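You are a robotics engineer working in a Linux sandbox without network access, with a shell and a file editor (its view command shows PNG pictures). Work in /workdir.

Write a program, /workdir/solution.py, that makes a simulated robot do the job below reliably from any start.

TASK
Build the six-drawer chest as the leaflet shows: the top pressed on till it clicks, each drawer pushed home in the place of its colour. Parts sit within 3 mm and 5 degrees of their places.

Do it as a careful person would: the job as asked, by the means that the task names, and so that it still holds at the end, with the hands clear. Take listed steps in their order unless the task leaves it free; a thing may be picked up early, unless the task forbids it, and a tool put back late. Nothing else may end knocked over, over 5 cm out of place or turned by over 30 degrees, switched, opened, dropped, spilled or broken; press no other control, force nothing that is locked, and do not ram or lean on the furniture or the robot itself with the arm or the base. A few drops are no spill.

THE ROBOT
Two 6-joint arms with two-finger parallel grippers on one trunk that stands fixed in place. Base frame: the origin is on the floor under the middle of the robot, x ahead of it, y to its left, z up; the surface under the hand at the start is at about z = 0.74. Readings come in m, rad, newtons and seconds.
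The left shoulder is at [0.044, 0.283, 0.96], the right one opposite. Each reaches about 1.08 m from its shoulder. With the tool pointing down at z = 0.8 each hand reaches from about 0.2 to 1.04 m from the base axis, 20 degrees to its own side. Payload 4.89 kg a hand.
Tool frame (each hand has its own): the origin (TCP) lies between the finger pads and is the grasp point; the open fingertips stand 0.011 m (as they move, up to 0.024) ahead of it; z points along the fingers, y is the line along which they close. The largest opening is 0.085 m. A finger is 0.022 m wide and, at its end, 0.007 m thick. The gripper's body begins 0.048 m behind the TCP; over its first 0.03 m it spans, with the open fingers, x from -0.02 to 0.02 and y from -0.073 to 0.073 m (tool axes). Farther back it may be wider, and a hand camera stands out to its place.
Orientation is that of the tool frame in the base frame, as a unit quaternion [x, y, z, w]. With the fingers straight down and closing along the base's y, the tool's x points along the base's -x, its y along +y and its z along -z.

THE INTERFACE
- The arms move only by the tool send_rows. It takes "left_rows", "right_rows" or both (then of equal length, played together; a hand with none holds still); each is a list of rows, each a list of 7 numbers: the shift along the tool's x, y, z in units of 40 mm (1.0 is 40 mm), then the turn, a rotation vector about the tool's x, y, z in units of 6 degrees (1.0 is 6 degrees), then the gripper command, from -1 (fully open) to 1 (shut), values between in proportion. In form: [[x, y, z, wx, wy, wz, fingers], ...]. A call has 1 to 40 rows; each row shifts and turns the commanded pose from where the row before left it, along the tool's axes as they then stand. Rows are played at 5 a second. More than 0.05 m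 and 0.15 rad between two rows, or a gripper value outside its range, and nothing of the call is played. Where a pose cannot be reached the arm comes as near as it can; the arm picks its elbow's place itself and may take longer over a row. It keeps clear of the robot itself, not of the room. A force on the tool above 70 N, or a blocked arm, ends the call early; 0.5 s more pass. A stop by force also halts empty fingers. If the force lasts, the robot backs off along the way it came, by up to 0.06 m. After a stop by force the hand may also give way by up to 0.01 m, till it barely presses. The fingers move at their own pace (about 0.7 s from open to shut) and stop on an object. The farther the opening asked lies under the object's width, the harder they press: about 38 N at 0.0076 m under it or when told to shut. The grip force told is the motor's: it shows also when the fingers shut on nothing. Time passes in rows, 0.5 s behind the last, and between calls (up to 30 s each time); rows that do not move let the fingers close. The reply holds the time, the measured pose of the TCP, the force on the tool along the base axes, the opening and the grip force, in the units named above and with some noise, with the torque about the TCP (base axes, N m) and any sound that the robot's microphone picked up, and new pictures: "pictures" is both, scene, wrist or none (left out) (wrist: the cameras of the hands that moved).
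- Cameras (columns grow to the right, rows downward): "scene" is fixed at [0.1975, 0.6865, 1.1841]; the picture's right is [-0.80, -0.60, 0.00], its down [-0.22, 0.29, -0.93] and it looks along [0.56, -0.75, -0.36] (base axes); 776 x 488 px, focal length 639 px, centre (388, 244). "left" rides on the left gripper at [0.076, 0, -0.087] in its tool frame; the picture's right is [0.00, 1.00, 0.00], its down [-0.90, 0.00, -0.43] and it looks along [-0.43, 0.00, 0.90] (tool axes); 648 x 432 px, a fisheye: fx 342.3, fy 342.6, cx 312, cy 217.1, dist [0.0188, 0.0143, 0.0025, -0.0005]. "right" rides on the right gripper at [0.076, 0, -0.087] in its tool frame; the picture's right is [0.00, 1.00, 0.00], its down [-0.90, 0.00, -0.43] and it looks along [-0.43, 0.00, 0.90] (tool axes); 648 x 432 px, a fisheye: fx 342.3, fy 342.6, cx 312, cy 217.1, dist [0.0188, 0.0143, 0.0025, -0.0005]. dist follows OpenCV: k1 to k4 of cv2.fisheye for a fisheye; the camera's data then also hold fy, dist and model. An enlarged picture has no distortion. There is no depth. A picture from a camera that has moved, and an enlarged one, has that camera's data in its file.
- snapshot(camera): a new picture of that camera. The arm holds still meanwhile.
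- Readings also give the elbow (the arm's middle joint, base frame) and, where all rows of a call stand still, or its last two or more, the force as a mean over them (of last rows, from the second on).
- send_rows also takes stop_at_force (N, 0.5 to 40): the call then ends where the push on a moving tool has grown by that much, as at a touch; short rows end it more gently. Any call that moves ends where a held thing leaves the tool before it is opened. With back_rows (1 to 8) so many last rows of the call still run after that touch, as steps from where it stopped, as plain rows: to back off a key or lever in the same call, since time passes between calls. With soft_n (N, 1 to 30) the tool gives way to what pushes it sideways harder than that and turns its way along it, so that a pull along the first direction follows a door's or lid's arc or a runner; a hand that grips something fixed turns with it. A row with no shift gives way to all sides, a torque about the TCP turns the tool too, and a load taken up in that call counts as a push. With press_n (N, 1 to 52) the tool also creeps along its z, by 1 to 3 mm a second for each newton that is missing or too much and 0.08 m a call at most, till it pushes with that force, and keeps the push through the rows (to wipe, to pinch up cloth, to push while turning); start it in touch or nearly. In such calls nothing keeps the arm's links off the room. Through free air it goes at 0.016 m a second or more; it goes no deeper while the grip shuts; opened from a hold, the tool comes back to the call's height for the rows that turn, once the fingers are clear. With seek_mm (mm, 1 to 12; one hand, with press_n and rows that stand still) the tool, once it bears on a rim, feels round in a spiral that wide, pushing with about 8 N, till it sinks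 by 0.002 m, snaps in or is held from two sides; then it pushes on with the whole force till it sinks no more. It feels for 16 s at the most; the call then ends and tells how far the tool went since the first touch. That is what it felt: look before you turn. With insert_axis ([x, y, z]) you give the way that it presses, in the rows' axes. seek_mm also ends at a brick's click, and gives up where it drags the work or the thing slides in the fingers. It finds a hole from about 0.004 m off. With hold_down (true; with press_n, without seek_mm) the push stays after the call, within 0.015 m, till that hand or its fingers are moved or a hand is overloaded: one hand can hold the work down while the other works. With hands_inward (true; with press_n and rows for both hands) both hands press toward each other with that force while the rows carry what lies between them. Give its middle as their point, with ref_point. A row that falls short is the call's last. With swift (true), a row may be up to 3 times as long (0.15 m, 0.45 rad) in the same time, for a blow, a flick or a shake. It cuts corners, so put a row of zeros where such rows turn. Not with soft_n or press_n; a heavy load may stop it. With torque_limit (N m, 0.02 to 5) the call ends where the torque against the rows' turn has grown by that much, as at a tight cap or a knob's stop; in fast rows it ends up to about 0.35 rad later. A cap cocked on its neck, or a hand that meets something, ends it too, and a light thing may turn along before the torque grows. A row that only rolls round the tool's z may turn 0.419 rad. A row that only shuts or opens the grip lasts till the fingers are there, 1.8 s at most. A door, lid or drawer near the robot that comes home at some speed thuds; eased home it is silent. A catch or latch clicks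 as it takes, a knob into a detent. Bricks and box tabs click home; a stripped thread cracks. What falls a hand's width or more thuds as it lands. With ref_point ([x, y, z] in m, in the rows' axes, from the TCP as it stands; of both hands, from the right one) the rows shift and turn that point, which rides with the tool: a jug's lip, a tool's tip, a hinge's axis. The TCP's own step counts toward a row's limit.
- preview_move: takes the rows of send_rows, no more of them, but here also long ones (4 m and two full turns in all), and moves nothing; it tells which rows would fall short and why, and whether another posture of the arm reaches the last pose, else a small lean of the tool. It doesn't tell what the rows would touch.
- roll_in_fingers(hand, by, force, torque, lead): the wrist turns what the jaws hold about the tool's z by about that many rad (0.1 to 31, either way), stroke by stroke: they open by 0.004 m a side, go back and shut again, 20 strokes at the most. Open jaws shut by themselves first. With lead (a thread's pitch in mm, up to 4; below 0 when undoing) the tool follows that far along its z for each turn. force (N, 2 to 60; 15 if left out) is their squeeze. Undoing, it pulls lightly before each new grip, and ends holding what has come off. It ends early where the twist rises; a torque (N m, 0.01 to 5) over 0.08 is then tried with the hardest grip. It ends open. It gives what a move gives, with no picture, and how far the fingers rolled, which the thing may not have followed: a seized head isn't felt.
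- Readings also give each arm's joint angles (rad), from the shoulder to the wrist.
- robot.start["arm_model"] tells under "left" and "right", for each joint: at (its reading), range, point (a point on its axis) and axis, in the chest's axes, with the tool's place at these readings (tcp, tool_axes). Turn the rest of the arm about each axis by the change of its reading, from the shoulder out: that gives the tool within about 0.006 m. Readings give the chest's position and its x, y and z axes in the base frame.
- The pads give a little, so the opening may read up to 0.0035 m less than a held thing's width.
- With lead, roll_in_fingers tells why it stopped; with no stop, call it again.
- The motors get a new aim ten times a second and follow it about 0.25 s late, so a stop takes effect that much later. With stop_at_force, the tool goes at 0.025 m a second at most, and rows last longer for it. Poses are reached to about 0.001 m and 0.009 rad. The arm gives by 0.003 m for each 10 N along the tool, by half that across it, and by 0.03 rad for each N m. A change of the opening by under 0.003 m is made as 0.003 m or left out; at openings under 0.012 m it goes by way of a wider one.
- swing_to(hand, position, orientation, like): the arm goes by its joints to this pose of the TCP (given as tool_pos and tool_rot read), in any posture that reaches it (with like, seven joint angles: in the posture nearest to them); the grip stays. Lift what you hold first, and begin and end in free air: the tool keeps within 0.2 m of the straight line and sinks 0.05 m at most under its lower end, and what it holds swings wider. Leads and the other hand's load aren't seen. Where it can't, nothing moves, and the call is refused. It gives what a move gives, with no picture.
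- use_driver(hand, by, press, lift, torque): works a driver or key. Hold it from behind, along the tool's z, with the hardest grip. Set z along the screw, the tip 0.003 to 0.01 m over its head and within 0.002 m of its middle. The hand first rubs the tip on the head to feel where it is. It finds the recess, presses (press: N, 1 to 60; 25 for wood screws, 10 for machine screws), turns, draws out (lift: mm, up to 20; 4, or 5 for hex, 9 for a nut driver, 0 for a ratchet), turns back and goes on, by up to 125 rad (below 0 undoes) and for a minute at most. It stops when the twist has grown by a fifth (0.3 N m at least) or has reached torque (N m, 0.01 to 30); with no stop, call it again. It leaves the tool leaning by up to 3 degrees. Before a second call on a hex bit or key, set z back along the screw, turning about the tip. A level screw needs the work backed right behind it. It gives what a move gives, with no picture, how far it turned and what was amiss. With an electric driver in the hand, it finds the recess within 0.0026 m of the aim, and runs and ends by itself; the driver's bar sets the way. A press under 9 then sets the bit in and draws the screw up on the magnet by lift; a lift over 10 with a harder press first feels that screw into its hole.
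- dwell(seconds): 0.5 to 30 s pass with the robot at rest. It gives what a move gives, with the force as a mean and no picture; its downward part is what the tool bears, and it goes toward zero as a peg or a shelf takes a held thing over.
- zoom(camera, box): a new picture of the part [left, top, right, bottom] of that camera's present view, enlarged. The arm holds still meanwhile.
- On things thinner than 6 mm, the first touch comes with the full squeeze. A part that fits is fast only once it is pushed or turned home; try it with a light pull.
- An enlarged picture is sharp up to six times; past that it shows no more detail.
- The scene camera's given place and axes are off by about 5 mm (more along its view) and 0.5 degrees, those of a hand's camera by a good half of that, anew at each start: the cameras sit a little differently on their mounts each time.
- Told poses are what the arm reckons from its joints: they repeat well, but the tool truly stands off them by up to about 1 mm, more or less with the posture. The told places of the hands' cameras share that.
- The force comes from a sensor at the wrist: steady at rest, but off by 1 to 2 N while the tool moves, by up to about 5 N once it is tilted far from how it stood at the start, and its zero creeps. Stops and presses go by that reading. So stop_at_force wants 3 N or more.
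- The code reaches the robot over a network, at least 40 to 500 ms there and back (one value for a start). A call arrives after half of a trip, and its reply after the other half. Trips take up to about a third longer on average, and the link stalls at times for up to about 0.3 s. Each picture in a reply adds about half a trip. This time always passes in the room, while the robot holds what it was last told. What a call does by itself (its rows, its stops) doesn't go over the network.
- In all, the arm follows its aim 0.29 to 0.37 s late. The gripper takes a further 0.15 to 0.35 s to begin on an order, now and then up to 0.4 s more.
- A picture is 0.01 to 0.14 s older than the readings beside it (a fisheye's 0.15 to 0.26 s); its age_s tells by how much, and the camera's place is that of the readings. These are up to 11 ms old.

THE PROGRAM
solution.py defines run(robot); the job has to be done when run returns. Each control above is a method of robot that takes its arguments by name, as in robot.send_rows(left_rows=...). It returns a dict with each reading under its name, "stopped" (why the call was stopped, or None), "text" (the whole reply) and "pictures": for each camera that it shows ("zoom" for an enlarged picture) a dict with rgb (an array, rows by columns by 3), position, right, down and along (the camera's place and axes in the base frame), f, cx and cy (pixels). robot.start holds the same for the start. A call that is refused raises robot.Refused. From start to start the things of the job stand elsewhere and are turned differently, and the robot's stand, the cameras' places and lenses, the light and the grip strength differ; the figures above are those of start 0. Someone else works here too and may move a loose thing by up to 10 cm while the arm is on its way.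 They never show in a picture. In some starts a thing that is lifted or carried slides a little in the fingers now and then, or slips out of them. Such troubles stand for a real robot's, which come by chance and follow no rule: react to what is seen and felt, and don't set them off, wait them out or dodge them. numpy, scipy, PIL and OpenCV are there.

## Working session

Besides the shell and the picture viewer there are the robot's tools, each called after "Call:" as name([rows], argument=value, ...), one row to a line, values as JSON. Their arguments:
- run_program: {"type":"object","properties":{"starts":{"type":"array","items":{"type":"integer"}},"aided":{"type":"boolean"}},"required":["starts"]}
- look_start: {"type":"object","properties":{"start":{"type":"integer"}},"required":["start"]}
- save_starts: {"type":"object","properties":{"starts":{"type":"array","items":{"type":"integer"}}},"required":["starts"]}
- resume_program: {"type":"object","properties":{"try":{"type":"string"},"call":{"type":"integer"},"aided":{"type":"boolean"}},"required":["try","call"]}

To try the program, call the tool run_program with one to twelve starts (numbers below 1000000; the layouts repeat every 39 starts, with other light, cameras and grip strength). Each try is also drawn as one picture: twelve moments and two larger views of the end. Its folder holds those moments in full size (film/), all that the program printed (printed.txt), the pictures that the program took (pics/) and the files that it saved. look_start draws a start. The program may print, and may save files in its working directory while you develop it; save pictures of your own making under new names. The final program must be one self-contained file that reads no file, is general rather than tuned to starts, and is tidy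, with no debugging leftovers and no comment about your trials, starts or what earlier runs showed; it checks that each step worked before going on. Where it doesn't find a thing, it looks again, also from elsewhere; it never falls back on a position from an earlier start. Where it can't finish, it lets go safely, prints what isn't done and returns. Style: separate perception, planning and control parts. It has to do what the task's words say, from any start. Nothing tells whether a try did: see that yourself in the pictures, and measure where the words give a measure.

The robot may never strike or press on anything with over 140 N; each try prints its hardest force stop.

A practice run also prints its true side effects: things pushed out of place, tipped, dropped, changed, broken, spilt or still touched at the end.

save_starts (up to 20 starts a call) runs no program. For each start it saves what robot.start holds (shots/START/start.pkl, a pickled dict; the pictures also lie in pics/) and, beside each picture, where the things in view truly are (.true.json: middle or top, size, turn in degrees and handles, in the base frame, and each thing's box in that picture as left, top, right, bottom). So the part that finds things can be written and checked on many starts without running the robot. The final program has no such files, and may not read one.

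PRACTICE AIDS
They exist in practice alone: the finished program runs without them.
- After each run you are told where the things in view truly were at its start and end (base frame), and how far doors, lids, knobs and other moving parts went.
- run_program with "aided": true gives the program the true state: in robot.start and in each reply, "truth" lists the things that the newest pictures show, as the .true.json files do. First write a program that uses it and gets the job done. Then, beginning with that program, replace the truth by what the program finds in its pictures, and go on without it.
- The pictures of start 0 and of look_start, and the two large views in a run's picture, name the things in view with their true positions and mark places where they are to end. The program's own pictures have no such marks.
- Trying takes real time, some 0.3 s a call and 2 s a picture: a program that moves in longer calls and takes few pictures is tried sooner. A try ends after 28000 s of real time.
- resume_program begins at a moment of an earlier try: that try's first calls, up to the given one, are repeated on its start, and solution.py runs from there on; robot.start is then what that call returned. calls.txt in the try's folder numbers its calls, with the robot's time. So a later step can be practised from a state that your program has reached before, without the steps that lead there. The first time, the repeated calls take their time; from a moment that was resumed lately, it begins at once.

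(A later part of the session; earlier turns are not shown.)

```bash
cd /workdir && cp -r src dev/src_v18 && ls runs/029_start88 | grep -v '^d[0-9]' | grep -v state_ | head -20; cat src/p3_planning.py
```

```text
calls.txt
film
film.png
log.txt
pics
printed.txt
solution.py
# ======================================================================================
# Planning
# ======================================================================================

class Reach:
    """The geometry of one arm: a turning base, two long links and three wrist joints."""

    SLACK = 10.0                    # kept back from the stretched-out arm
    BEND_LIMIT = 67.0               # how far the tool may lean out of the arm's plane
    ROLL_LIMIT = 170.0

    def __init__(self, model, chest_position):
        points, axes = 1000 * (np.array(model["point"]) + chest_position), np.array(model["axis"])
        flat = points - np.outer(points @ axes[1], axes[1])
        self.base = points[0]
        self.aside = (points[6] - points[0]) @ axes[1]
        self.links = np.linalg.norm(flat[3] - flat[1]), np.linalg.norm(flat[4] - flat[3])
        self.wrist_length = abs((points[6] - points[5]) @ axes[5])
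        self.tool_length = (1000 * (np.array(model["tcp"]) + chest_position) - points[5]) @ model["tool_axes"][2]

    def posture(self, tool):
        """The base's turn, the end of the forearm, and the two bends of the wrist."""
        last = tool[:3, 3] - self.tool_length * tool[:3, 2]
        x, y, _ = last - self.base
        swing = np.arctan2(y, x) - np.arcsin(self.aside / max(np.hypot(x, y), 200))
        normal = np.array([-np.sin(swing), np.cos(swing), 0])
        link = np.cross(tool[:3, 2], normal)
        first = last - self.wrist_length * link / np.linalg.norm(link)
        return np.degrees(swing), first - self.aside * normal, first, last

    def angles(self, tool):
        """The base's turn, the tool's lean within the arm's plane and out of it, and its roll."""
        swing = self.posture(tool)[0]
        (_, _, forward), (across, along, sideways), (_, _, up) = (turn(z=-swing) @ tool)[:3, :3] * (-1, 1, -1)
        return np.array([swing, *np.degrees([np.arctan2(forward, up), np.arctan2(-sideways, np.hypot(across, along)),
                                             np.arctan2(across, along)])])

    def spare(self, tool):
        """How much farther the arm could stretch or its wrist turn, at 5 mm a degree; negative beyond its limits."""
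        _, _, bend, roll = np.abs(self.angles(tool))
        return min(sum(self.links) - self.SLACK - np.linalg.norm(self.posture(tool)[1] - self.base),
                   5 * (self.BEND_LIMIT - bend), 5 * (self.ROLL_LIMIT - roll))

    def boxes(self, tool):
        """The forearm and the wrist."""
        _, forearm_end, first, last = self.posture(tool)
        span = forearm_end - self.base
        length = min(np.linalg.norm(span), sum(self.links))
        along = span / np.linalg.norm(span)
        upward = np.array([0, 0, 1]) - along[2] * along
        foot = (length ** 2 + self.links[0] ** 2 - self.links[1] ** 2) / (2 * length)
        rise = np.sqrt(max(self.links[0] ** 2 - foot ** 2, 0))
        elbow = self.base + foot * along + rise * upward / np.linalg.norm(upward)
        rods = []
        for start, end in ((elbow, forearm_end), (forearm_end, first), (first, last)):
            rod_length = np.linalg.norm(end - start)
            placed = pose(start, Rotation.align_vectors([end - start], [(0, 0, 1)])[0].as_matrix())
            rods.append(Boxes.spanning([((-45, 45), (-45, 45), (-55, rod_length + 45))]).at(placed))
        return Boxes.joined(rods)

    def between(self, start, end, step, angle_step):
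        """Poses along a straight line, with the wrist's joints turning evenly."""
        def rotations(count):
            angles = np.linspace(self.angles(start), self.angles(end), count + 1)
            return Rotation.from_euler("z", angles[:, :1], degrees=True) * Rotation.from_euler("YXZ", angles[:, 1:], degrees=True)

        coarse = rotations(10)
        angle = 10 * np.degrees((coarse[:-1].inv() * coarse[1:]).magnitude().max())
        count = int(max(np.linalg.norm(end[:3, 3] - start[:3, 3]) / step, angle / angle_step) - 1e-6) + 1
        positions = np.linspace(start[:3, 3], end[:3, 3], count + 1)
        return [pose(*each) for each in zip(positions, rotations(count).as_matrix() * (-1, 1, -1))][1:]


def plan_route(reach, start, goal, clearance, margin=14.0):
    """Corner poses of a free way from start to goal: straight, over the top or by a detour; else None."""
    def raised(tool, height):
        corner = shift(z=max(height - tool[2, 3], 0)) @ tool
        inward = (reach.base - tool[:3, 3]) * (1, 1, 0)
        for _ in range(20):
            if reach.spare(corner) < 0:
                corner = pose(10 * inward / np.linalg.norm(inward)) @ corner
        return corner

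    def free(first, last):
        tools = reach.between(first, last, 12, 4)
        for tool in tools[::-4] + tools:
            needed = min(margin, *(room - 0.5 + 0.15 * max(np.linalg.norm(tool[:3, 3] - end[:3, 3]) - 40, 0)
                                   for end, room in ends))
            if reach.spare(tool) < least_spare or clearance(tool) < needed:
                return False
        return True

    ends = [(start, clearance(start)), (goal, clearance(goal))]
    least_spare = min(reach.spare(start), 0) - 3
    if reach.spare(goal) < 0 or ends[1][1] < -2:
        return None
    if free(start, goal):
        return [goal]
    for height in min(start[2, 3], goal[2, 3]) + np.arange(40, 480, 40):
        corners = [start, raised(start, height), raised(goal, height), goal]
        if all(free(*leg) for leg in (corners[1:3], corners[:2], corners[2:])):
            return corners[1:]
    return detour(reach, start, goal, free)


def detour(reach, start, goal, free, tries=250):
    """Grows free ways out of both ends, through random corners above the line between them, till two meet."""
    def nearest(ways):
        return ways[:1] + sorted(ways[1:], key=lambda way: np.linalg.norm(offset(way[-1], corner)[0]))[:3]

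    dice = np.random.default_rng(0)
    line = reach.between(start, goal, 20, 10)
    outward, back = [[start]], [[goal]]
    for _ in range(tries):
        place, stance = (line[dice.choice((0, -1, dice.integers(len(line))))] for _ in range(2))
        righting = Rotation.align_vectors([(0, 0, -1)], [stance[:3, 2]])[0] ** dice.choice((0, 0, 0.5, 1))
        corner = pose(place[:3, 3] + dice.uniform((-140, -180, 20), (100, 180, 240)), righting.as_matrix() @ stance[:3, :3])
        joins = [next((way for way in nearest(ways) if free(way[-1], corner)), None) for ways in (outward, back)]
        if all(joins):
            return [*joins[0][1:], corner, *joins[1][::-1]]
        for ways, way in zip((outward, back), joins):
            if way:
                ways.append([*way, corner])
    return None


SIGHT = np.array([-0.2, 0, 0.98])   # in the tool's axes, where the fingers leave the hand's camera a free view


def viewing_pose(target, yaw, pitch, distance):
    tool = tool_pose((0, 0, 0), yaw, pitch)
    return pose(target - transform(tool, np.array([76, 0, -87]) + distance * SIGHT)) @ tool


def facing_view(part, blockers, side):
    """The yaw and the pitch, as seen from the other side, that show most of a held part's face."""
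    def shown(view):
        direction = tool_pose((0, 0, 0), *view)[:3, :3] @ SIGHT
        hidden = blockers.hide(transform(part.pose, part.shape.inner), part.centre - 300 * direction)
        return round(min(abs(direction @ part.pose[:3, :3] @ part.shape.normal), 0.55) * (1 - hidden.mean()), 1)

    return max(((side * yaw, pitch) for pitch in (40, 10) for yaw in (30, 75, -15)), key=shown)


def most_different(tools, count):
    """Some of the poses, turned as far from one another as they can be."""
    chosen = tools[:1]
    while len(chosen) < min(count, len(tools)):
        chosen.append(max(tools, key=lambda tool: min(np.linalg.norm(offset(tool, each)[1]) for each in chosen)))
    return chosen


HOVER = 55.0                        # how far from a part a hand begins to close in, and how far it lifts it

# The bench stands in a corner: the two walls and the window with its sill, relative to the frame.
ROOM = Boxes.spanning([((-2000, 600), (-900, -720), (-750, 1500)), ((420, 600), (-900, 1500), (-750, 1500)),
                       ((-2000, -456), (-720, -512), (540, 1500))])


class Scene:
    """What is known to stand on the table."""

    def __init__(self):
        self.frame = None
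        self.datum = None           # the frame's pose as the survey found it
        self.parts = []
        self.colours = None         # of the drawers, by row from the bottom and column from the left
        self.leaflet = Boxes.spanning([])
        self.stands = Boxes.spanning([])
        self.homes = []             # the parts as they were laid out
        self.surveyed = False

    @property
    def bodies(self):
        return [self.frame, *self.parts] if self.frame else []

    @property
    def board_height(self):
        return self.frame.pose[2, 3] if self.frame else TABLE_HEIGHT + BOARD_THICKNESS

    def without(self, *bodies):
        return [body for body in self.bodies if body not in bodies]

    def built_in(self, *ignored):
        return [part for part in self.parts if part.seat is not None and part not in ignored]

    def loose(self, *ignored):
        return [part for part in self.parts if part.seat is None and part not in ignored]

    def missing(self):
        """The kind of each part whose place is not known."""
        return [shape for shape, count in KIT.items() for _ in range(count - sum(part.shape is shape for part in self.parts))]

    def chest(self, *ignored):
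        """The frame with what is built into it, as one body."""
        return Body(assembled(self.built_in(*ignored)), self.datum)

    def move_frame(self, frame_pose):
        self.frame.pose = frame_pose
        for part in self.built_in():
            part.pose = frame_pose @ part.seat

    def rests_level(self, body):
        """Whether a part lies the right way up on the board or on its stand."""
        height = self.board_height + (RISER_HEIGHT if body.shape is SHELF else 0)
        return body.pose[2, 2] > 0.999 and abs(body.pose[2, 3] - height) < 3

    def note_homes(self):
        self.homes = [copy.copy(body) for body in self.bodies if self.rests_level(body)]
        self.stands = Boxes.joined(Boxes.spanning(STANDS.get(home.shape, [])).at(home.pose) for home in self.homes)

    def free_places(self, places, drawers, *spaces):
        """Those of the places where one of the drawers would lie clear of all else, and of the spaces."""
        taken = Boxes.joined([self.obstacles(*drawers if len(drawers) == 1 else ()), *spaces])
        return [place for place in places if DRAWER.hull.at(shift(z=7) @ place).clearance(taken) > 6]

    def resting_places(self, part, taken_from):
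        """Where a held part can be put back: where it was taken from, or where one of its kind was laid out."""
        others = Boxes.joined(body.hull for body in self.without(part))
        return [home.pose for home in (Body(part.shape, taken_from), *self.homes)
                if home.shape is part.shape and self.rests_level(home) and home.hull.clearance(others) > -1]

    def laying_places(self, part, in_hand):
        """Yields poses in which a held part touches the board well clear of all else, the flattest first."""
        stances = [tool_pose((0, 0, 0), yaw, pitch) @ turn(x=lean) @ in_hand
                   for yaw, pitch, lean in grid(spread(90, 45), (0, 25, -25, 50), (0, 30, -30))]
        spots = transform(self.frame.pose, grid((-150, -90, -30), sorted(spread(350, 50), key=abs), (0,)))
        obstacles = self.obstacles(part)
        for stance in sorted(stances, key=lambda each: np.ptp(part.shape.hull.at(each).corners()[:, 2])):
            corners = part.shape.hull.at(stance).corners()
            for spot in spots:
                place = pose(spot - (*corners.mean(0)[:2], corners[:, 2].min())) @ stance
                if part.shape.hull.at(shift(z=11) @ place).clearance(obstacles, 11) > 10:
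                    yield place

    def lifted_free(self, part):
        """The part's pose at the end of a straight lift that frees it from what it lies among."""
        if not self.rests_level(part):
            obstacles = self.obstacles(part)
            resting = min(part.solid.clearance(obstacles), 0)
            slants = [axis for axis in (*part.pose[:3, :3].T, *-part.pose[:3, :3].T, np.array((-1, 0, 0))) if axis[2] > -0.1]
            for direction in ((0, 0, 1), *(unit(axis + (0, 0, rise)) for rise in (1, 0) for axis in slants)):
                for way in np.outer(range(5, 170, 5), direction):
                    room = part.solid.at(pose(way)).clearance(obstacles, 15)
                    if room < resting - 1.5:
                        break
                    if room > 12 and np.linalg.norm(way) >= HOVER:
                        return pose(way) @ part.pose
        return shift(z=HOVER) @ part.pose

    @property
    def walls(self):
        return ROOM.at(self.frame.pose) if self.frame else Boxes.spanning([])

    def obstacles(self, *ignored):
        """The table and what is on it; till the survey is done, all that could stand there."""
        height = self.board_height + (-BOARD_THICKNESS if self.surveyed else 255)
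        table = Boxes.spanning([((450, 1400), (-1000, 1000), (500, height))])
        return Boxes.joined([table, self.stands, self.leaflet, *(body.hull for body in self.without(*ignored))])


@dataclass
class Step:
    """One part to build in: its seat relative to the frame, and the height of the opening above the seat."""
    title: str
    shape: Shape
    seat: np.ndarray
    colour: str = "grey"
    headroom: float = np.inf

    @property
    def outward(self):
        """The way out of the seat."""
        return np.array((-1, 0, 0) if self.shape in (SHELF, DRAWER) else (0, 0, 1))

    @property
    def tolerance(self):
        """How far out of its seat the part may seem; the back sheet's height is hard to tell, and the top holds it down."""
        return 3.5 if self.shape is BACK else 2.0

    def suits(self, part):
        return (part.shape, part.colour) == (self.shape, self.colour)


def leaflet_steps(colours):
    """The steps in the leaflet's order, with the drawers' colours by row and column."""
    sides = list(zip(("left", "right"), COLUMNS))
    steps = [Step(f"the {side} upright", UPRIGHT, shift(-1.5, y, FLOOR))
             for side, y in zip(("right", "middle", "left"), POST_ROWS)]
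    steps.append(Step("the back sheet", BACK, shift(54.6, 0, FLOOR) @ turn(z=-90)))
    steps.append(Step("the top", TOP, shift(z=POST_TOP)))
    for row, z in zip(("lower", "upper"), RIB_TOPS):
        steps += [Step(f"the {row} {side} shelf", SHELF, shift(FRONT + 1, y, z)) for side, y in sides]
    floors, ceilings = (FLOOR, *np.add(RIB_TOPS, SHELF_THICKNESS)), (*np.subtract(RIB_TOPS, LIP), POST_TOP)
    for row, pair, floor, ceiling in zip(("bottom", "middle", "top"), colours, floors, ceilings):
        steps += [Step(f"the {row} {side} drawer", DRAWER, shift(FRONT, y, floor), colour, ceiling - floor)
                  for (side, y), colour in zip(sides, pair)]
    return steps


def feeding_path(step):
    """Poses, relative to the seat, that feed a shelf or a drawer in as far as the fingers can follow.

    A shelf goes in well above its ribs. A drawer has little room under the lip of the shelf
    above: tilted, it tucks its upper rear edge under the lip, and then lifts the lower one in.
    """
    if step.shape is SHELF:
        return [shift(-out, 0, 7) for out in (134, 120, 28)]
    low = min(step.headroom - 31.5, 2.0)
    return [shift(x, 0, z) @ turn(y=tilt) @ shift(-112) for x, z, tilt in (
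        (-26, low, 10), (-11, low, 10), (-2.2, low, 10), (-2.2, 1.9, 10), (4, 1.7, 5), (14, 1.2, 0), (69, 1.2, 0))]


def way_in(step):
    """Poses, relative to the seat, through which a hand has to be able to carry the step's part."""
    if step.shape in (SHELF, DRAWER):
        return feeding_path(step)
    return [shift(z=z) for z in {UPRIGHT: (0, 134), BACK: (40, 134), TOP: (0, 25)}[step.shape]]


# Places on the board, relative to the frame, where a drawer can wait, and where it can be taken anew the right way round.
SPARE_PLACES = [shift(x, y) @ turn(z=yaw) @ shift(-52) for yaw in (0, -45, -90)
                for y in (*range(-160, -440, -20), 65, -65) for x in (-160, -110, -60, 0)]
TURNING_PLACES = [shift(-160, -10) @ turn(z=yaw) @ shift(-52) for yaw in (0, 25, -25, 50, -50)]


def lane(step):
    """The space in front of an opening that a part and the fingers need, relative to the frame."""
    return Boxes.spanning([((-170, 0), (-52, 52), (-12, 60))]).at(step.seat)


@dataclass(eq=False)
class Grip:
    """A way to hold a part.

    It has the tool's pose relative to the part, the part's width between the pads, the opening
    before the grasp, the direction, in the part's axes, that the hand comes from, and a merit
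    that is less than 1 where other grips hold better.
    """
    tool: np.ndarray
    width: float
    opening: float
    outward: tuple = (0, 0, 1)
    merit: float = 1.0

    def approach(self, *distances):
        """The tool's poses, relative to the part, at these distances from the grip."""
        return [pose(distance * np.array(self.outward)) @ self.tool for distance in distances]

    def turned(self, motion):
        return Grip(motion @ self.tool, self.width, self.opening, motion[:3, :3] @ self.outward)

    def swept(self):
        """The space that the gripper takes, relative to the part, as it closes in and grips."""
        opened = gripper_boxes(self.opening)
        return Boxes.joined([gripper_boxes(self.width).at(self.tool), *map(opened.at, self.approach(0, 20, HOVER))])


UPRIGHT_GRIP = Grip(tool_pose((0, 0, 113), 0, 45), 9, 32)
# The back sheet leaves its rack held by one end of its upper edge, and goes into the frame held by the other.
BACK_GRIPS = Grip(tool_pose((-45, 0, 120), 0, 45), 3, 32), Grip(tool_pose((33, 0, 120), 180, 50), 3, 32)
TOP_GRIPS = [Grip(tool_pose((-1.4, 0, 37), yaw, pitch), 14, 45) for yaw in (-90, 90) for pitch in (0, 12, 24)]
# Across the front end, with the fingertips just clear of the board: for a shelf on its riser, and for one beside it.
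SHELF_GRIPS = [Grip(tool_pose((5, 0, z), 0, 35), 55.2, opening, merit=merit)
               for z, opening, merit in ((14.5, 68, 1.0), (20, 68, 0.1), (20, 62, 0.1))]


def drawer_grip(along, yaw, pitch, opening=66):
    return Grip(tool_pose((along, 0, 30), yaw, pitch), 53.8, opening)


def drawer_grips():
    """The ways to hold a drawer only to move it: across its body, else by one wall."""
    across = [drawer_grip(along, yaw, pitch, opening) for along, yaw, pitch, opening
              in itertools.product((25, 55, 90), (0, 180), (0, 15, 30), (68, 61))]
    by_side = [Grip(tool_pose((55, side * 25.65, 36), yaw, pitch), 2.5, 16)
               for side, yaw, pitch in itertools.product((-1, 1), (0, 180), (0, 20))]
    by_back = [Grip(tool_pose((109, 0, 36), yaw, pitch), 6, 20) for yaw, pitch in itertools.product((-90, 90), (0, 15))]
    return across, by_side + by_back


# The grips by which the parts can be built in, and those that take them as they are laid out.
BUILDING_GRIPS = {UPRIGHT: [UPRIGHT_GRIP], BACK: BACK_GRIPS[1:], TOP: TOP_GRIPS, SHELF: SHELF_GRIPS,
                  DRAWER: [drawer_grip(18, 0, 25, opening) for opening in (68, 61)]}
FETCHING_GRIPS = {**BUILDING_GRIPS, BACK: BACK_GRIPS[:1]}


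def rim_grips(span, axis):
    """Grips on the four rims of a box that is squeezed along one axis; each comes with its depth."""
    box, axes = Boxes.spanning([span]), np.eye(3)
    middle, half = box.centres[0], box.halves[0]
    width = 2 * half[axis]
    for rim, side, (end, inset), pitch, flip, depth in itertools.product(
            {0, 1, 2} - {axis}, (-1, 1), ((0, 0), (-1, 14), (1, 14), (-1, 3), (1, 3)),
            (0, -22.5, 22.5, -45, 45, -60, 60), (1, -1), (4.5, 9, 16, 24)):
        outward, closing = side * axes[rim], flip * axes[axis]
        along = np.cross(closing, -outward)
        spot = middle + outward * half + end * along * np.maximum(half - inset, 0)
        corner = fingertip(width) * np.cos(np.radians(pitch)) + 11 * abs(np.sin(np.radians(pitch)))
        tool = pose(spot + (corner - depth) * outward, np.array([along, closing, -outward]).T) @ turn(y=pitch)
        yield Grip(tool, width, width + 14, outward)


def pad_cover(grip, span):
    """How many square millimetres of a pad lie on a box."""
    tip = fingertip(grip.width)
    pad = transform(grip.tool, grid(spread(10.5, 1), (0,), tip - np.arange(0.5, 30)))
    return (Boxes.spanning([span]).distances(pad) < 0).sum()


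@functools.cache
def all_grips(shape):
    """The grips that a kind of part allows: those that fetch it, then the firm ones near its middle, then the others."""
    rated = [(min(np.sqrt(cover), 18) - 0.08 * np.linalg.norm(grip.tool[:3, 3] - shape.hull.centres[0]), grip)
             for span, axis in shape.pinches for grip in rim_grips(span, axis)
             if (cover := pad_cover(grip, span)) > 12 and grip.swept.clearance(shape.solid, 5) > -0.6]
    return [*FETCHING_GRIPS[shape], *(grip for _, grip in sorted(rated, key=lambda each: -each[0]))]


def meeting_turns(left_grip, right_grip):
    """How a part may be turned while both hands hold it, each from above and from its own side."""
    tools = np.array([left_grip.tool, right_grip.tool])
    wrists = placed(np.array([(0, 0, -150)]), tools)[:, 0]
    aligned = pose(rotation=Rotation.align_vectors(
        [(0, 1, 0), (0, 0, -1)], [wrists[0] - wrists[1], tools[:, :3, 2].sum(0) + 1e-3], (np.inf, 1))[0].as_matrix())
    turns = (turn(z=yaw) @ turn(y=-lean) @ aligned for yaw in (0, 25, -25) for lean in (0, 30, 60, -30))
    return [each for each in turns if (each @ tools)[:, 2, 2].max() < 0.1]


def squared(part_pose, tool, grip):
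    """Where a part goes when the pads close on it: square to them and midway between them."""
    in_hand = inverse(tool) @ part_pose
    normal = in_hand[:3, :3] @ grip.tool[:3, 1]
    motion = pose(rotation=Rotation.align_vectors([(0, 1, 0)], [normal])[0].as_matrix())
    in_hand = motion @ in_hand
    in_hand[1, 3] -= transform(in_hand, grip.tool[:3, 3])[1]
    return tool @ in_hand


def touching_down(point, yaw, pitch):
    """The shut fingers with the lowest edge of their tips at the point."""
    return tool_pose(point, yaw, pitch) @ shift(-11 * np.sign(pitch), 0, -fingertip(0))


def pushing_poses(shape):
    """Ways for the shut fingers to touch a part so as to push it home, relative to the part.

    The foremost edge of the tips meets a shelf or a drawer low down: riding over it would tip it.
    """
    if shape in (SHELF, DRAWER):
        point = (0, 0, 1.5 - LIP) if shape is SHELF else (KNOB[0][0], 0, KNOB[2][0] + 3)
        return [tool_pose(point, 0, 35) @ shift(11, 0, -fingertip(0))]
    points, yaws = {TOP: ([(-1.4, 0, 36)], (90, -90)), UPRIGHT: ([(0, 0, 118)], (0, 180)),
                    BACK: ([(x, 0, 118) for x in COLUMNS], (90, 0, 180))}[shape]
    return [touching_down(point, yaw, pitch) for pitch in (0, 12, 24, 36) for yaw in yaws for point in points]
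```

```bash
cd /workdir && cat src/p4_control.py src/p5_job.py
```

```text
# ======================================================================================
# Control
# ======================================================================================

class Arm:
    """One arm with its gripper and camera."""

    GIVE = 0.4                      # how far the arm has yielded when a light touch has stopped it

    def __init__(self, robot, hand):
        self.robot, self.hand = robot, hand
        self.side = 1 if hand == "left" else -1
        self.reach = Reach(robot.start["arm_model"][hand], robot.start["chest position"])
        self.clicks = 0             # how many were heard during this arm's moves
        self._read(robot.start)
        self.aim = self.tool        # the commanded pose, from which the next row starts
        self.command = -1.0
        self.camera = Camera(robot, hand, self.tool)
        self.held = None
        self.in_hand = None         # the held part's pose relative to the tool
        self.grip = None
        self.taken_from = None      # where the held part rested
        self.dice = np.random.default_rng(1)

    def _read(self, reply):
        def value(name):
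            return np.asarray(reply[f"{self.hand}_{name}"], float)

        self.tool = pose(1000 * value("tool_pos"), Rotation.from_quat(value("tool_rot")).as_matrix())
        self.force = value("mean force" if f"{self.hand}_mean force" in reply else "ft_force")
        self.opening = float(np.clip(1000 * value("finger_gap"), 0, FULL_OPENING))
        self.clicks += any(sound in reply["text"].partition("heard:")[2] for sound in ("snap", "click"))

    def hold(self, body):
        self.held, self.in_hand = body, inverse(self.tool) @ body.pose

    def tool_for(self, part_pose):
        """The tool pose that puts the held part there."""
        return part_pose @ inverse(self.in_hand)

    def present_grip(self):
        """The grip as the held part now sits in the fingers."""
        return self.grip.turned(inverse(self.grip.tool @ self.in_hand))

    def boxes(self, tool=None, opening=None):
        tool = self.tool if tool is None else tool
        gripper = gripper_boxes(self.opening if opening is None else opening)
        return Boxes.joined([gripper.at(tool), self.reach.boxes(tool)])

    def _send(self, rows, aim, **options):
        """Plays rows that end at aim; gives the reason if the robot stopped them."""
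        try:
            reply = self.robot.send_rows(**{f"{self.hand}_rows": rows}, pictures="none", **options)
        except self.robot.Refused as refusal:
            raise Trouble(f"a move of the {self.hand} arm was refused: {refusal}") from refusal
        self._read(reply)
        self.aim = self.tool if reply["stopped"] else aim
        debug_reply(self, reply)  # DBG
        if self.held:
            self.held.pose = self.tool @ self.in_hand
            too_thin_to_tell = self.grip.width < 7
            if "left the tool" in reply["text"] if too_thin_to_tell else self.opening < self.grip.width - 5:
                part, self.held = self.held, None
                part.pose = self.taken_from
                raise Lost(part.name, self.hand, self.tool @ self.in_hand)
        return reply["stopped"]

    def _play(self, poses, **options):
        for start in range(0, len(poses), 40):
            tools = [self.aim, *poses[start:start + 40]]
            steps = np.array([np.concatenate(offset(*pair)) for pair in zip(tools, tools[1:])])
            steps = np.where(np.abs(steps) < 1e-6, 0, steps / (40, 40, 40, 6, 6, 6))
            stopped = self._send([[*step, self.command] for step in steps.tolist()], tools[-1], **options)
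            if stopped:
                return stopped
        return None

    def _path(self, corners, step, angle_step, pause):
        poses = [self.aim]
        for corner in corners:
            poses += self.reach.between(poses[-1], corner, step, angle_step) + [corner] * pause
        return poses[1:] + poses[-1:] * (2 - pause)

    def move(self, *corners, step=None):
        """Goes through free air along straight lines."""
        step = step or (30 if self.held else 45)
        stopped = self._play(self._path(corners, step, min(step / 5, 8), 1))
        if stopped:
            raise Trouble(f"the {self.hand} arm was stopped: {stopped}")
        distance, angle = offset(self.aim, self.tool)
        if np.linalg.norm(distance) > 10:
            self.aim = self.tool
            raise Trouble(f"the {self.hand} arm fell short by {np.linalg.norm(distance):.0f} mm")
        # Each landing scatters a little; only the part of the error that lasts is taken into the aim.
        share = 1.0 if np.linalg.norm(distance) > 1.5 or np.linalg.norm(angle) > 0.7 else 0.25
        self.aim = self.aim @ pose(share * distance) @ turn(*share * angle)

    def feel(self, *corners, force, step):
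        """Goes along straight lines till it meets something; tells whether it did."""
        return bool(self._play(self._path(corners, step, max(step / 3, 0.4), 0), stop_at_force=force))

    def press(self, way, force):
        """Aims so far into what the tool touches, then eases off again."""
        start = self.aim
        self.feel(pose(way) @ start, force=force, step=2)
        self._play(self._path([start], 5, 1, 0))

    def settle(self, part_pose, points, tolerance, tries=10):
        """Brings points of the held part to within tolerance (its own axes) of where part_pose has them.

        The joints stick, so that small corrections do nothing: the arm steps off and lands afresh.
        """
        for attempt in range(tries):
            if attempt:
                signs = self.dice.choice((-1, 1), 3)
                aside = self.tool_for(part_pose @ shift(-1.5, 1.5 * signs[0], 1.5)) @ turn(*0.5 * signs)
                self.move(aside, self.tool_for(part_pose), step=10)
            else:
                self.move(self.tool_for(part_pose), step=10)
            error = transform(inverse(part_pose) @ self.held.pose, points) - points
            if (np.abs(error) <= np.multiply(tolerance, 1 + 0.1 * attempt)).all():
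                break
        debug_print("  settled after", attempt + 1, error.round(2).tolist())  # DBG

    def set_opening(self, opening):
        self.command = float(np.clip(1 - 2 * opening / FULL_OPENING, -1, 1))
        self._send([[0.0] * 6 + [self.command]], self.aim)

    def grasp(self, part, grip):
        """Shuts the fingers; tells whether they have the part between them."""
        self.set_opening(0)
        if abs(self.opening - grip.width + 1) > 4:
            self.set_opening(grip.opening)
            return False
        self.grip, self.taken_from = grip, part.pose
        part.pose = squared(part.pose, self.tool, grip)
        self.hold(part)
        return True

    def let_go(self, opening):
        self.held = None
        self.set_opening(opening)
# ======================================================================================
# The job
# ======================================================================================

class Cell:
    """Both arms and the scene: safe travel, and looking at things."""

    def __init__(self, robot):
        self.robot = robot
        self.arms = {hand: Arm(robot, hand) for hand in ("left", "right")}
        self.left, self.right = self.arms.values()
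        self.scene = Scene()

    @property
    def clicks(self):
        return self.left.clicks + self.right.clicks

    def other(self, arm):
        return self.right if arm is self.left else self.left

    def clearance_for(self, arm):
        """A function that tells how clear the arm and its load would be at a tool pose."""
        obstacles = Boxes.joined([self.scene.obstacles(arm.held), self.scene.walls])
        neighbour = self.other(arm).boxes()

        def clearance(tool):
            load = [arm.held.shape.hull.at(tool @ arm.in_hand)] if arm.held else []
            moving = Boxes.joined([arm.boxes(tool), *load])
            return min(moving.clearance(obstacles), moving.clearance(neighbour) - 12)
        return clearance

    def route(self, arm, goal):
        return plan_route(arm.reach, arm.aim, goal, self.clearance_for(arm))

    def travel(self, arm, goal):
        corners = self.route(arm, goal)
        if corners is None and not self.other(arm).held:
            self.park(self.other(arm))
            corners = self.route(arm, goal)
        if corners is None:
            raise Trouble(f"the {arm.hand} arm has no free way to {goal[:3, 3].round()}")
        arm.move(*corners)

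    def home(self, arm):
        """Where an arm waits: out of the other's way, and the right one clear of the window."""
        middle = self.scene.frame.pose[1, 3] if self.scene.frame else 0
        return tool_pose((470, middle + (500 if arm is self.left else -280), 1120), 0, 0)

    def park(self, arm):
        home = self.home(arm)
        if np.linalg.norm(offset(arm.tool, home)[0]) > 10:
            corners = self.route(arm, home)
            if corners is None:
                raise Trouble(f"the {arm.hand} arm has no free way back")
            arm.move(*corners)

    def look(self, arm, points):
        blockers = Boxes.joined(gripper_boxes(each.opening).at(each.tool) for each in self.arms.values())
        return arm.camera.look(arm.tool, points, blockers)

    def viewpoints(self, arm, target, distances, yaw, pitch):
        """The poses from which the arm can view the target, the near ones in the given direction first."""
        clearance = self.clearance_for(arm)
        choices = sorted(itertools.product(spread(90, 15), range(0, 60, 10), distances),
                         key=lambda each: np.hypot((each[0] - yaw) / 2, each[1] - pitch) + each[2] / 4)
        tools = (viewing_pose(target, *choice) for choice in choices)
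        return (tool for tool in tools if arm.reach.spare(tool) > 10 and clearance(tool) > 15)

    def go_to_view(self, arm, target, distance, yaw=0, pitch=10):
        for tool in itertools.islice(self.viewpoints(arm, target, distance + np.array([0, 45, 90]), yaw, pitch), 10):
            corners = self.route(arm, tool)
            if corners:
                return arm.move(*corners)
        raise Trouble(f"the {arm.hand} camera finds no place to view {np.round(target)} from")

    def view_region(self, arm, middle, half_size, yaw=0, pitch=10):
        """A picture of a level rectangle."""
        self.go_to_view(arm, middle, 430, yaw, pitch)
        return self.look(arm, middle + grid((-1, 1), (-1, 1), (0,)) * (*half_size, 0))

    def views_around(self, arm, middle, points, count):
        """Pictures of the points from up to count sides that differ as much as they can."""
        self.park(self.other(arm))
        tools = most_different(list(self.viewpoints(arm, middle, [360, 440], 0, 0)), count)
        views = []
        for tool in sorted(tools, key=lambda each: arm.side * heading(each @ turn(y=180))):
            corners = self.route(arm, tool)
            if corners:
                arm.move(*corners)
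                views.append(self.look(arm, points))
        return views

    def nearer_arm(self, point):
        return self.left if point[1] > 0 else self.right


class Survey:
    """Finds the frame, calibrates the cameras on it, finds the parts and reads the leaflet."""

    def __init__(self, cell):
        self.cell, self.scene = cell, cell.scene

    def run(self):
        for _ in range(3):
            try:
                self.find_frame()
                self.calibrate()
                self.read_leaflet()
                self.find_parts()
                break
            except Trouble as trouble:
                print(f"The survey: {trouble}")
        else:
            raise Trouble("the survey did not succeed")
        self.scene.note_homes()

    def find_frame(self):
        cell = self.cell
        for y, yaw in ((-80, 0), (160, 0), (-260, 0), (-80, 30), (160, -30)):
            middle = np.array([820, y, self.scene.board_height])
            arm = cell.nearer_arm(middle)
            cell.park(cell.other(arm))
            view = cell.view_region(arm, middle + (0, 0, 50), (160, 200), yaw)
            poses = level_poses(FRAME, [view], middle, (160, 200), spread(20, 5))
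            found = find(FRAME, [view], poses, 1, arm_error=(3, 0.3))
            if found:
                self.scene.frame = found[0]
                return
        raise Trouble("the chest's frame is not to be seen")

    def calibrate(self):
        """Views the frame from several sides, which tells both its place and the cameras' mounting.

        The pictures tell its height least well, so that is felt, and they are fitted once more.
        """
        def fit(height_spread):
            freedom = {frame: ((6, 6, height_spread, FIXED, FIXED, 2), (0, 0, 0))}
            refine(views, [frame], freedom, (4, 4, *COARSE_TO_FINE, 0.12), arm_error=(0.3, 0.03), mount_error=(6, 0.4))
            debug_print("frame", describe(frame.pose), [round(support(frame, [view]), 2) for view in views])  # DBG
            debug_print("mounts", [describe(arm.camera.mount_error) for arm in cell.arms.values()])  # DBG
            if any(len(each) < 3 or support(frame, each) < FOUND for each in by_arm):
                raise Trouble("the pictures of the frame do not agree")

        cell, frame = self.cell, self.scene.frame
        middle, corners = transform(frame.pose, (0, 0, 65)), frame.hull.corners()
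        by_arm = [cell.views_around(arm, middle, corners, 4) for arm in (cell.right, cell.left)]
        views = [*by_arm[0], *by_arm[1]]
        fit(6)
        touch = frame.pose @ touching_down((FRONT + 6, 0, POST_TOP), 0, 40)
        able = [arm for arm in (cell.left, cell.right) if arm.reach.spare(shift(z=150) @ touch) > 0]
        frame.pose = shift(z=np.mean([self.feel_height(arm, touch) for arm in able or [cell.right]])) @ frame.pose
        fit(FIXED)
        self.scene.datum = frame.pose

    def feel_height(self, arm, touch):
        """Touches a post of the frame from above; gives how much higher it is than it was thought to be."""
        cell = self.cell
        cell.park(cell.other(arm))
        arm.set_opening(0)
        cell.travel(arm, shift(z=150) @ touch)
        arm.move(shift(z=12) @ touch, step=30)
        met = arm.feel(shift(z=-8) @ touch, force=3, step=1)
        higher = arm.tool[2, 3] - touch[2, 3] + Arm.GIVE
        arm.move(shift(z=150) @ touch)
        arm.set_opening(FULL_OPENING)
        debug_print("felt", arm.hand, met, round(higher, 2), arm.force)  # DBG
        if not met:
            raise Trouble("the frame's post is not felt where it is seen")
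        return higher

    def read_leaflet(self):
        """Reads the drawers' colours from two places, which also tells where the leaflet stands."""
        cell, frame = self.cell, self.scene.frame
        readings, sightlines = [], []
        for y, yaw in ((-250, 0), (-250, -30), (-400, 0), (-100, 0), (-250, 30), (100, 0), (300, 0), (300, 30)):
            middle = transform(frame.pose, (150, y, 40))
            arm = cell.nearer_arm(middle)
            cell.park(cell.other(arm))
            cell.go_to_view(arm, middle, 330, yaw, 30)
            wide = cell.look(arm, middle + np.array([(0, -170, -40), (0, 170, 60)]))
            glimpse = read_leaflet(wide, least_fill=0.1)
            if not glimpse:
                continue
            spot = wide.pose[:3, 3] + 330 * wide.ray(glimpse[1])
            close = cell.look(arm, spot + np.array([(0, -55, 0), (0, 55, 0)]))
            reading = read_leaflet(close, least_fill=0.3)
            if reading:
                readings.append(reading[0])
                sightlines.append((close.pose[:3, 3], close.ray(reading[1])))
                if readings.count(reading[0]) == 2:
                    drawing = triangulate(sightlines)
                    self.scene.colours = reading[0]
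                    self.scene.leaflet = LEAFLET.at(pose(drawing))
                    debug_print("leaflet", reading[0], drawing.round())  # DBG
                    return
        raise Trouble("the leaflet's drawing of the finished chest cannot be read")

    def find_parts(self):
        """Looks all over the board, and from other sides as long as a loose part is missing."""
        cell, scene = self.cell, self.scene
        remembered, scene.parts = scene.loose(), scene.built_in()
        scene.surveyed = False
        views = []
        for sweep, (yaw, x) in enumerate(((0, -80), (0, 90), (35, -40), (-35, -120), (-35, 90))):
            for y in (-380, -220, -40, 180, 340)[::-1 if sweep % 2 else 1]:
                middle = transform(scene.frame.pose, (x, y, 20))
                arm = cell.nearer_arm(middle)
                cell.park(cell.other(arm))
                views.append(cell.view_region(arm, middle, (170, 170), yaw))
            self.find_resting(views[-5:], remembered)
            while sweep and scene.missing() and self.find_fallen(views):
                self.find_resting(views[:5], remembered)
            if not scene.missing():
                break
        else:
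            print("Not seen:", ", ".join(shape.name for shape in scene.missing()))
        scene.surveyed = True

    def find_resting(self, views, remembered):
        """Adds the missing parts that are where they were, or that rest level on the board or on their stands."""
        scene = self.scene
        for shape in KIT:
            likely = [part.pose for part in remembered if part.shape is shape and stands_free(part, scene.bodies)]
            middle = transform(scene.frame.pose, (-70, 0, RISER_HEIGHT if shape is SHELF else 0))
            racks_known = remembered and shape in (UPRIGHT, BACK)
            for yaws in (spread(180, 5)[:-1],) if shape is DRAWER else (spread(15, 5), spread(90, 5)[:-1]):
                count = scene.missing().count(shape)
                if count:
                    poses = level_poses(shape, [] if racks_known else views, middle, (220, 520), yaws, scene.bodies)
                    found = find(shape, views, poses, count, scene.bodies, likely)
                    scene.parts, likely = scene.parts + found, []
                    debug_print("found", [(each.name, describe(inverse(scene.frame.pose) @ each.pose)) for each in found])  # DBG

    def find_fallen(self, views):
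        """Adds one missing part that lies anyhow, after a look at it from all sides; tells whether there was one."""
        cell, scene = self.cell, self.scene
        corners = space_corners(views)
        for boxes, margin in ((scene.leaflet, 20), (Boxes.joined(body.hull for body in scene.bodies), 2)):
            corners = corners[boxes.distances(corners[:, :3, 3]) > margin]
        candidates = [each for shape in KIT if shape in scene.missing()
                      for each in fallen_candidates(shape, views, corners, scene.bodies)]
        for _, part in sorted(candidates, key=lambda each: -each[0])[:2]:
            points = (part.hull.corners()[:, None] + 12 * CORNER_SIGNS).reshape(-1, 3)
            close = [view for arm in cell.arms.values() for view in cell.views_around(arm, part.centre, points, 3)]
            views += close
            rating = right_way_up(part, close, scene.bodies)
            debug_print("fallen", part.name, round(rating, 2), describe(inverse(scene.frame.pose) @ part.pose), len(close))  # DBG
            debug_draw("fallen " + part.name, close, [part], scene.bodies)  # DBG
            if rating >= FOUND_FALLEN and stands_free(part, scene.bodies, LEANING):
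                scene.parts.append(part)
                return True
        return False
```

```bash
cd /workdir && cat src/p6_handle.py
```

```text
class Handler:
    """Takes parts up, measures them in the fingers, passes them from hand to hand and puts them down.

    A hold is a pair of an arm and a grip.
    """

    def __init__(self, cell):
        self.cell, self.scene = cell, cell.scene
        self.tried = set()          # grips that have had their turn on a fallen part

    def room(self, arm, tool, opening, part):
        """How clear the arm would be of the scene, but for the part, and of the other arm at its home."""
        boxes, other = arm.boxes(tool, opening), self.cell.other(arm)
        return min(boxes.clearance(self.scene.obstacles(part)), boxes.clearance(self.scene.walls) - 14,
                   boxes.clearance(other.boxes(self.cell.home(other))) - 35)

    def ease_at(self, arm, part, tools, opening):
        """How easily the arm can work on the part at the tool poses; negative if it cannot."""
        ease = min(6, *(arm.reach.spare(tool) / 8 for tool in tools))
        for tool in tools:
            if ease > 0:
                ease = min(ease, self.room(arm, tool, opening, part) - 1)
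        return ease

    def ease(self, arm, part, grip, places):
        """How easily the arm can take the part by this grip and bring it to the places."""
        ease = self.ease_at(arm, part, [part.pose @ tool for tool in grip.approach(0, 18, 36, HOVER)], grip.opening)
        if ease > 0 and self.room(arm, part.pose @ grip.tool, grip.width, part) < 0:
            return -1.0
        return min(ease, self.ease_at(arm, part, [place @ grip.tool for place in places], grip.width + 10)) if ease > 0 else ease

    def easiest(self, parts, grips, places):
        """The arm, part and grip that suit best, or None; of equals, the nearest part and the arm on its side."""
        def merit(arm, part, grip):
            distance = np.linalg.norm(offset(self.scene.frame.pose, part.pose)[0])
            liking = 1 + 0.02 * (arm is self.cell.nearer_arm(part.centre)) - distance / 5000
            return liking * grip.merit * self.ease(arm, part, grip, [lifted[part], *places])

        lifted = {part: self.scene.lifted_free(part) for part in parts}
        ways = list(itertools.product(self.cell.arms.values(), parts, grips))
        merits = [merit(*way) for way in ways]
        debug_print("  eases", np.round(merits, 1).tolist() if len(merits) < 20 else max(merits))  # DBG
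        return ways[np.argmax(merits)] if ways and max(merits) > 0 else None

    def goals(self, part, grips, places):
        """The holds that can bring the part to the places; each maps to its grip and the half turn that it allows for."""
        return {(arm, grip.turned(symmetry)): (grip, symmetry)
                for symmetry, grip, arm in itertools.product(part.shape.symmetries, grips, self.cell.arms.values())
                if self.ease_at(arm, part, [place @ grip.tool for place in places], grip.width + 10) > 0}

    def meeting(self, part, *holds):
        """A pose of the part over the board, as low as may be, where two holds can have it at once; else None."""
        def clear(place):
            tools = [[place @ tool for tool in grip.approach(0, HOVER)] for _, grip in holds]
            if any(arm.reach.spare(tool) < 15 for (arm, _), pair in zip(holds, tools) for tool in pair):
                return False
            links = [Boxes.joined(map(arm.reach.boxes, pair)) for (arm, _), pair in zip(holds, tools)]
            hands = [grip.swept.at(place) for _, grip in holds]
            return (Boxes.joined([*links, *hands, part.shape.hull.at(place)]).clearance(self.scene.obstacles(part), 25) > 20
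                    and all(links[i].clearance(Boxes.joined([links[1 - i], hands[1 - i]]), 35) > 30 for i in (0, 1)))

        (left, left_grip), (right, right_grip) = sorted(holds, key=lambda hold: -hold[0].side)
        if left is right or left_grip.swept.clearance(right_grip.swept, 15) < 12:
            return None
        x = self.scene.frame.pose[0, 3] - 160
        places = (shift(x, 0, self.scene.board_height + height) @ rotation @ pose(-part.shape.centre)
                  for rotation in meeting_turns(left_grip, right_grip) for height in (130, 180, 230))
        return next(filter(clear, places), None)

    def relay(self, part, firsts, goals):
        """The shortest chain of holds that passes the part from one of the firsts to one of the goals; else None."""
        chains = [[goal] for goal in goals]
        for _ in range(3):
            for first, chain in itertools.product(firsts, chains):
                if self.meeting(part, first, chain[0]) is not None:
                    return [first, *chain]
            longer = ([(self.cell.other(chain[0][0]), grip), *chain] for grip in all_grips(part.shape)[::5] for chain in chains[:6])
            chains = list(itertools.islice((chain for chain in longer if self.meeting(part, *chain[:2]) is not None), 40))
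        return None

    def take(self, parts, grips, places):
        """Takes up one of the parts by one of the grips, such that it can be brought to the places; gives the arm or None."""
        way = self.easiest(parts, grips, places)
        if way:
            self.pick(*way)
        return way and way[0]

    def take_and_pass(self, parts, grips, places):
        """The same, where a part has to be taken some other way first and passed from hand to hand."""
        for least_ease, part in itertools.product((2, 0), parts):
            goals, lifted = self.goals(part, grips, places), self.scene.lifted_free(part)
            firsts = ((arm, grip) for grip in all_grips(part.shape) for arm in self.cell.arms.values()
                      if grip not in self.tried and self.ease(arm, part, grip, [lifted]) > least_ease)
            chain = goals and self.relay(part, list(itertools.islice(firsts, 40)), goals)
            if chain:
                debug_print("  chain", [(arm.hand, describe(grip.tool), grip.width) for arm, grip in chain])  # DBG
                arm, grip = chain[0]
                if not self.scene.rests_level(part):
                    self.tried.add(grip)
                self.pick(arm, part, grip)
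                return self.pass_on(arm, goals)
        return None

    def move_drawer(self, drawers, places):
        """Puts one of the drawers at the first of the places that a hand can bring it to; gives it, or None."""
        across, by_wall = drawer_grips()
        for take, grips in ((self.take, across), (self.take, by_wall), (self.take_and_pass, across[::5])):
            by_relay = take == self.take_and_pass
            able = drawers if by_relay else [drawer for drawer in drawers if self.easiest([drawer], grips, [])]
            for place in places[:3 if by_relay else None] if able else ():
                arm = take(able, grips, [place, shift(z=HOVER) @ place])
                if arm:
                    drawer = arm.held
                    self.put_down(arm, place)
                    return drawer
        return None

    def still_there(self, arm, part):
        """Looks at a resting part once more; tells whether it is where it was thought to be."""
        view, others = self.cell.look(arm, part.hull.corners()), self.scene.without(part)
        seen = Body(part.shape, part.pose)
        rating = fit_resting(seen, [view], others, least=0.1)
        debug_print("  still there", part.name, round(rating, 2), describe(inverse(part.pose) @ seen.pose))  # DBG
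        debug_draw("there " + part.name, [view], [seen], others)  # DBG
        if rating >= FOUND:
            if len(part.shape.marks):
                right_way_round(seen, [view], others)
            part.pose = seen.pose
        return rating >= FOUND

    def close_in(self, arm, part, grip):
        """From a little way off, goes in and grips the part."""
        outside, goal = (part.pose @ tool for tool in grip.approach(HOVER, 0))
        arm.move(outside)
        met = arm.feel(goal, force=6, step=5)
        if met and np.linalg.norm(offset(arm.tool, goal)[0]) < 3:
            met = arm.feel(pose(1.5 * unit(outside[:3, 3] - goal[:3, 3])) @ arm.aim, force=6, step=1)
        if met or not arm.grasp(part, grip):
            arm.move(outside, step=15)
            raise Trouble(f"the {arm.hand} hand {'met something on its way to' if met else 'did not close on'} the {part.name}")

    def pick(self, arm, part, grip):
        """Grips a part and lifts it; one that has fallen is drawn out by feel."""
        cell, planned, level = self.cell, part.pose, self.scene.rests_level(part)
        cell.park(cell.other(arm))
        arm.set_opening(grip.opening)
        cell.travel(arm, part.pose @ grip.approach(HOVER)[0])
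        if level and not (self.still_there(arm, part) and np.linalg.norm(offset(planned, part.pose)[0]) < 10):
            raise Trouble(f"the {part.name} is no longer where it was")
        lift = self.scene.lifted_free(part) @ inverse(part.pose)
        self.close_in(arm, part, grip)
        if level:
            arm.move(lift @ arm.aim, step=12)
        elif arm.feel(lift @ arm.aim, force=10, step=5):
            self.release(arm)
            raise Trouble(f"the {part.name} is caught where it lies")
        if not self.measure(arm, part.hull.corners()) and arm.opening < 0.5:
            arm.let_go(grip.opening)
            part.pose = arm.taken_from
            raise Trouble(f"the {part.name} did not come up with the fingers")

    def release(self, arm, opening=None, away=None):
        """Lets go and backs off, by default just as the hand closed in."""
        away = HOVER * arm.held.pose[:3, :3] @ arm.grip.outward if away is None else away
        arm.let_go(opening or arm.grip.opening)
        arm.move(pose(away) @ arm.aim, step=15)

    def pass_on(self, arm, goals):
        """Passes the held part from hand to hand till one of the goals has it; gives that arm."""
        part = arm.held
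        for _ in range(4):
            arm = self.hand_over(arm, goals)
            if (arm, arm.grip) in goals:
                arm.grip, symmetry = goals[arm, arm.grip]
                part.pose = part.pose @ symmetry
                arm.hold(part)
                return arm
        raise Trouble(f"the {part.name} does not come into a grip that suits")

    def hand_over(self, giver, goals):
        """Holds the part out, measures it there, and lets the other hand take it on its way to the goals; gives that arm."""
        def hold_out():
            chain = self.relay(part, [(giver, giver.present_grip())], goals)
            if not chain:
                raise Trouble(f"the other hand cannot take the {part.name} as it sits in the fingers")
            debug_print("  hold out", [(arm.hand, describe(grip.tool), grip.width) for arm, grip in chain], describe(self.meeting(part, *chain[:2])))  # DBG
            cell.travel(giver, giver.tool_for(self.meeting(part, *chain[:2])))
            return chain[1][1]

        cell, part, taker = self.cell, giver.held, self.cell.other(giver)
        taker.set_opening(hold_out().opening)
        cell.go_to_view(taker, part.centre, 300, *facing_view(part, giver.boxes(), giver.side))
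        self.gauge(giver, part.hull.corners(), taker)
        grip = hold_out()
        taker.set_opening(grip.opening)
        cell.travel(taker, part.pose @ grip.approach(HOVER)[0])
        self.close_in(taker, part, grip)
        taker.taken_from = giver.taken_from
        self.release(giver)
        cell.park(giver)
        return taker

    def lower(self, arm, place):
        """Brings the held part from above to a place near the board, feeling for what may have come to lie there."""
        above = arm.tool_for(shift(z=max(self.scene.board_height + 48 - place[2, 3], 0)) @ place)
        self.cell.travel(arm, above)
        if arm.feel(arm.tool_for(place), force=5, step=5):
            arm.move(above, step=15)
            raise Trouble(f"the {arm.held.name} met something on its way down")

    def put_down(self, arm, place):
        """Sets the held part on a place where it rests level."""
        part = arm.held
        self.lower(arm, shift(z=RACK_HEIGHT + 6) @ place)
        self.measure(arm, part.hull.corners())
        arm.settle(shift(z=RACK_HEIGHT + 4) @ place, part.shape.inner[[0, -1]], (1, 0.5, 1.5))
        arm.feel(shift(z=place[2, 3] - 1 - part.pose[2, 3]) @ arm.aim, force=4, step=3)
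        self.release(arm)
        part.pose = shift(*part.pose[:2, 3], place[2, 3]) @ turn(z=heading(part.pose))

    def lay_down(self, arm):
        """Sets the held part on a free spot of the board, as flat as the hand can bring it there."""
        part = arm.held
        for place in self.scene.laying_places(part, arm.in_hand):
            tools = [arm.tool_for(shift(z=z) @ place) for z in (0, HOVER)]
            if self.ease_at(arm, part, tools, arm.grip.opening) > 0:
                self.cell.travel(arm, tools[1])
                arm.feel(shift(z=-2) @ tools[0], force=4, step=3)
                return self.release(arm)
        raise Trouble(f"there is no room to lay the {part.name} down")

    def put_back(self, arm):
        """Returns the held part to a resting place, by way of the other hand if need be."""
        part = arm.held
        ways_down = [[place, shift(z=HOVER) @ place] for place in self.scene.resting_places(part, arm.taken_from)]
        for places in ways_down:
            if self.ease_at(arm, part, [*map(arm.tool_for, places)], arm.grip.opening) > -0.5:
                return self.put_down(arm, places[0])
        for places in ways_down:
            goals = self.goals(part, FETCHING_GRIPS[part.shape], places)
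            if goals:
                return self.put_down(self.pass_on(arm, goals), places[0])
        raise Trouble(f"there is no place to put the {part.name} back")

    def gauge(self, arm, points, helper=None, places=()):
        """Measures the held part, and checks that, as it sits in the fingers, it can be brought to the places."""
        part = arm.held
        if not self.measure(arm, points, helper):
            raise Trouble(f"the {part.name} is not seen where the fingers should have it")
        for tool in map(arm.tool_for, places):
            if arm.reach.spare(tool) < -Reach.SLACK / 2 or self.room(arm, tool, arm.opening, part) < 0:
                raise Trouble(f"the {part.name} sits askew in the fingers")

    def measure(self, arm, points, helper=None):
        """Measures the held part against the chest, in pictures of the given points; tells whether it was seen."""
        part, scene, chest = arm.held, self.scene, self.scene.chest()
        views = [self.cell.look(each, points) for each in (arm, helper) if each]
        seen = Body(part.shape, part.pose)
        rating = fit_held(seen, arm.tool, arm.grip.outward, chest, views, scene.loose(part))
        debug_print("  gauge", part.name, round(rating, 2), "moved", describe(inverse(part.pose) @ seen.pose), "frame", describe(chest.pose))  # DBG
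        debug_print("        part in frame", describe(inverse(chest.pose) @ seen.pose))  # DBG
        debug_draw("gauge " + part.name, views, [seen, chest], scene.loose(part))  # DBG
        if rating < FOUND:
            return False
        turned_over = np.linalg.norm(offset(part.pose, seen.pose)[1]) > 90
        scene.move_frame(chest.pose)
        part.pose = seen.pose
        arm.hold(part)
        if turned_over:
            arm.grip = arm.present_grip()
            raise Trouble(f"the {part.name} was taken the wrong way round")
        return True
```

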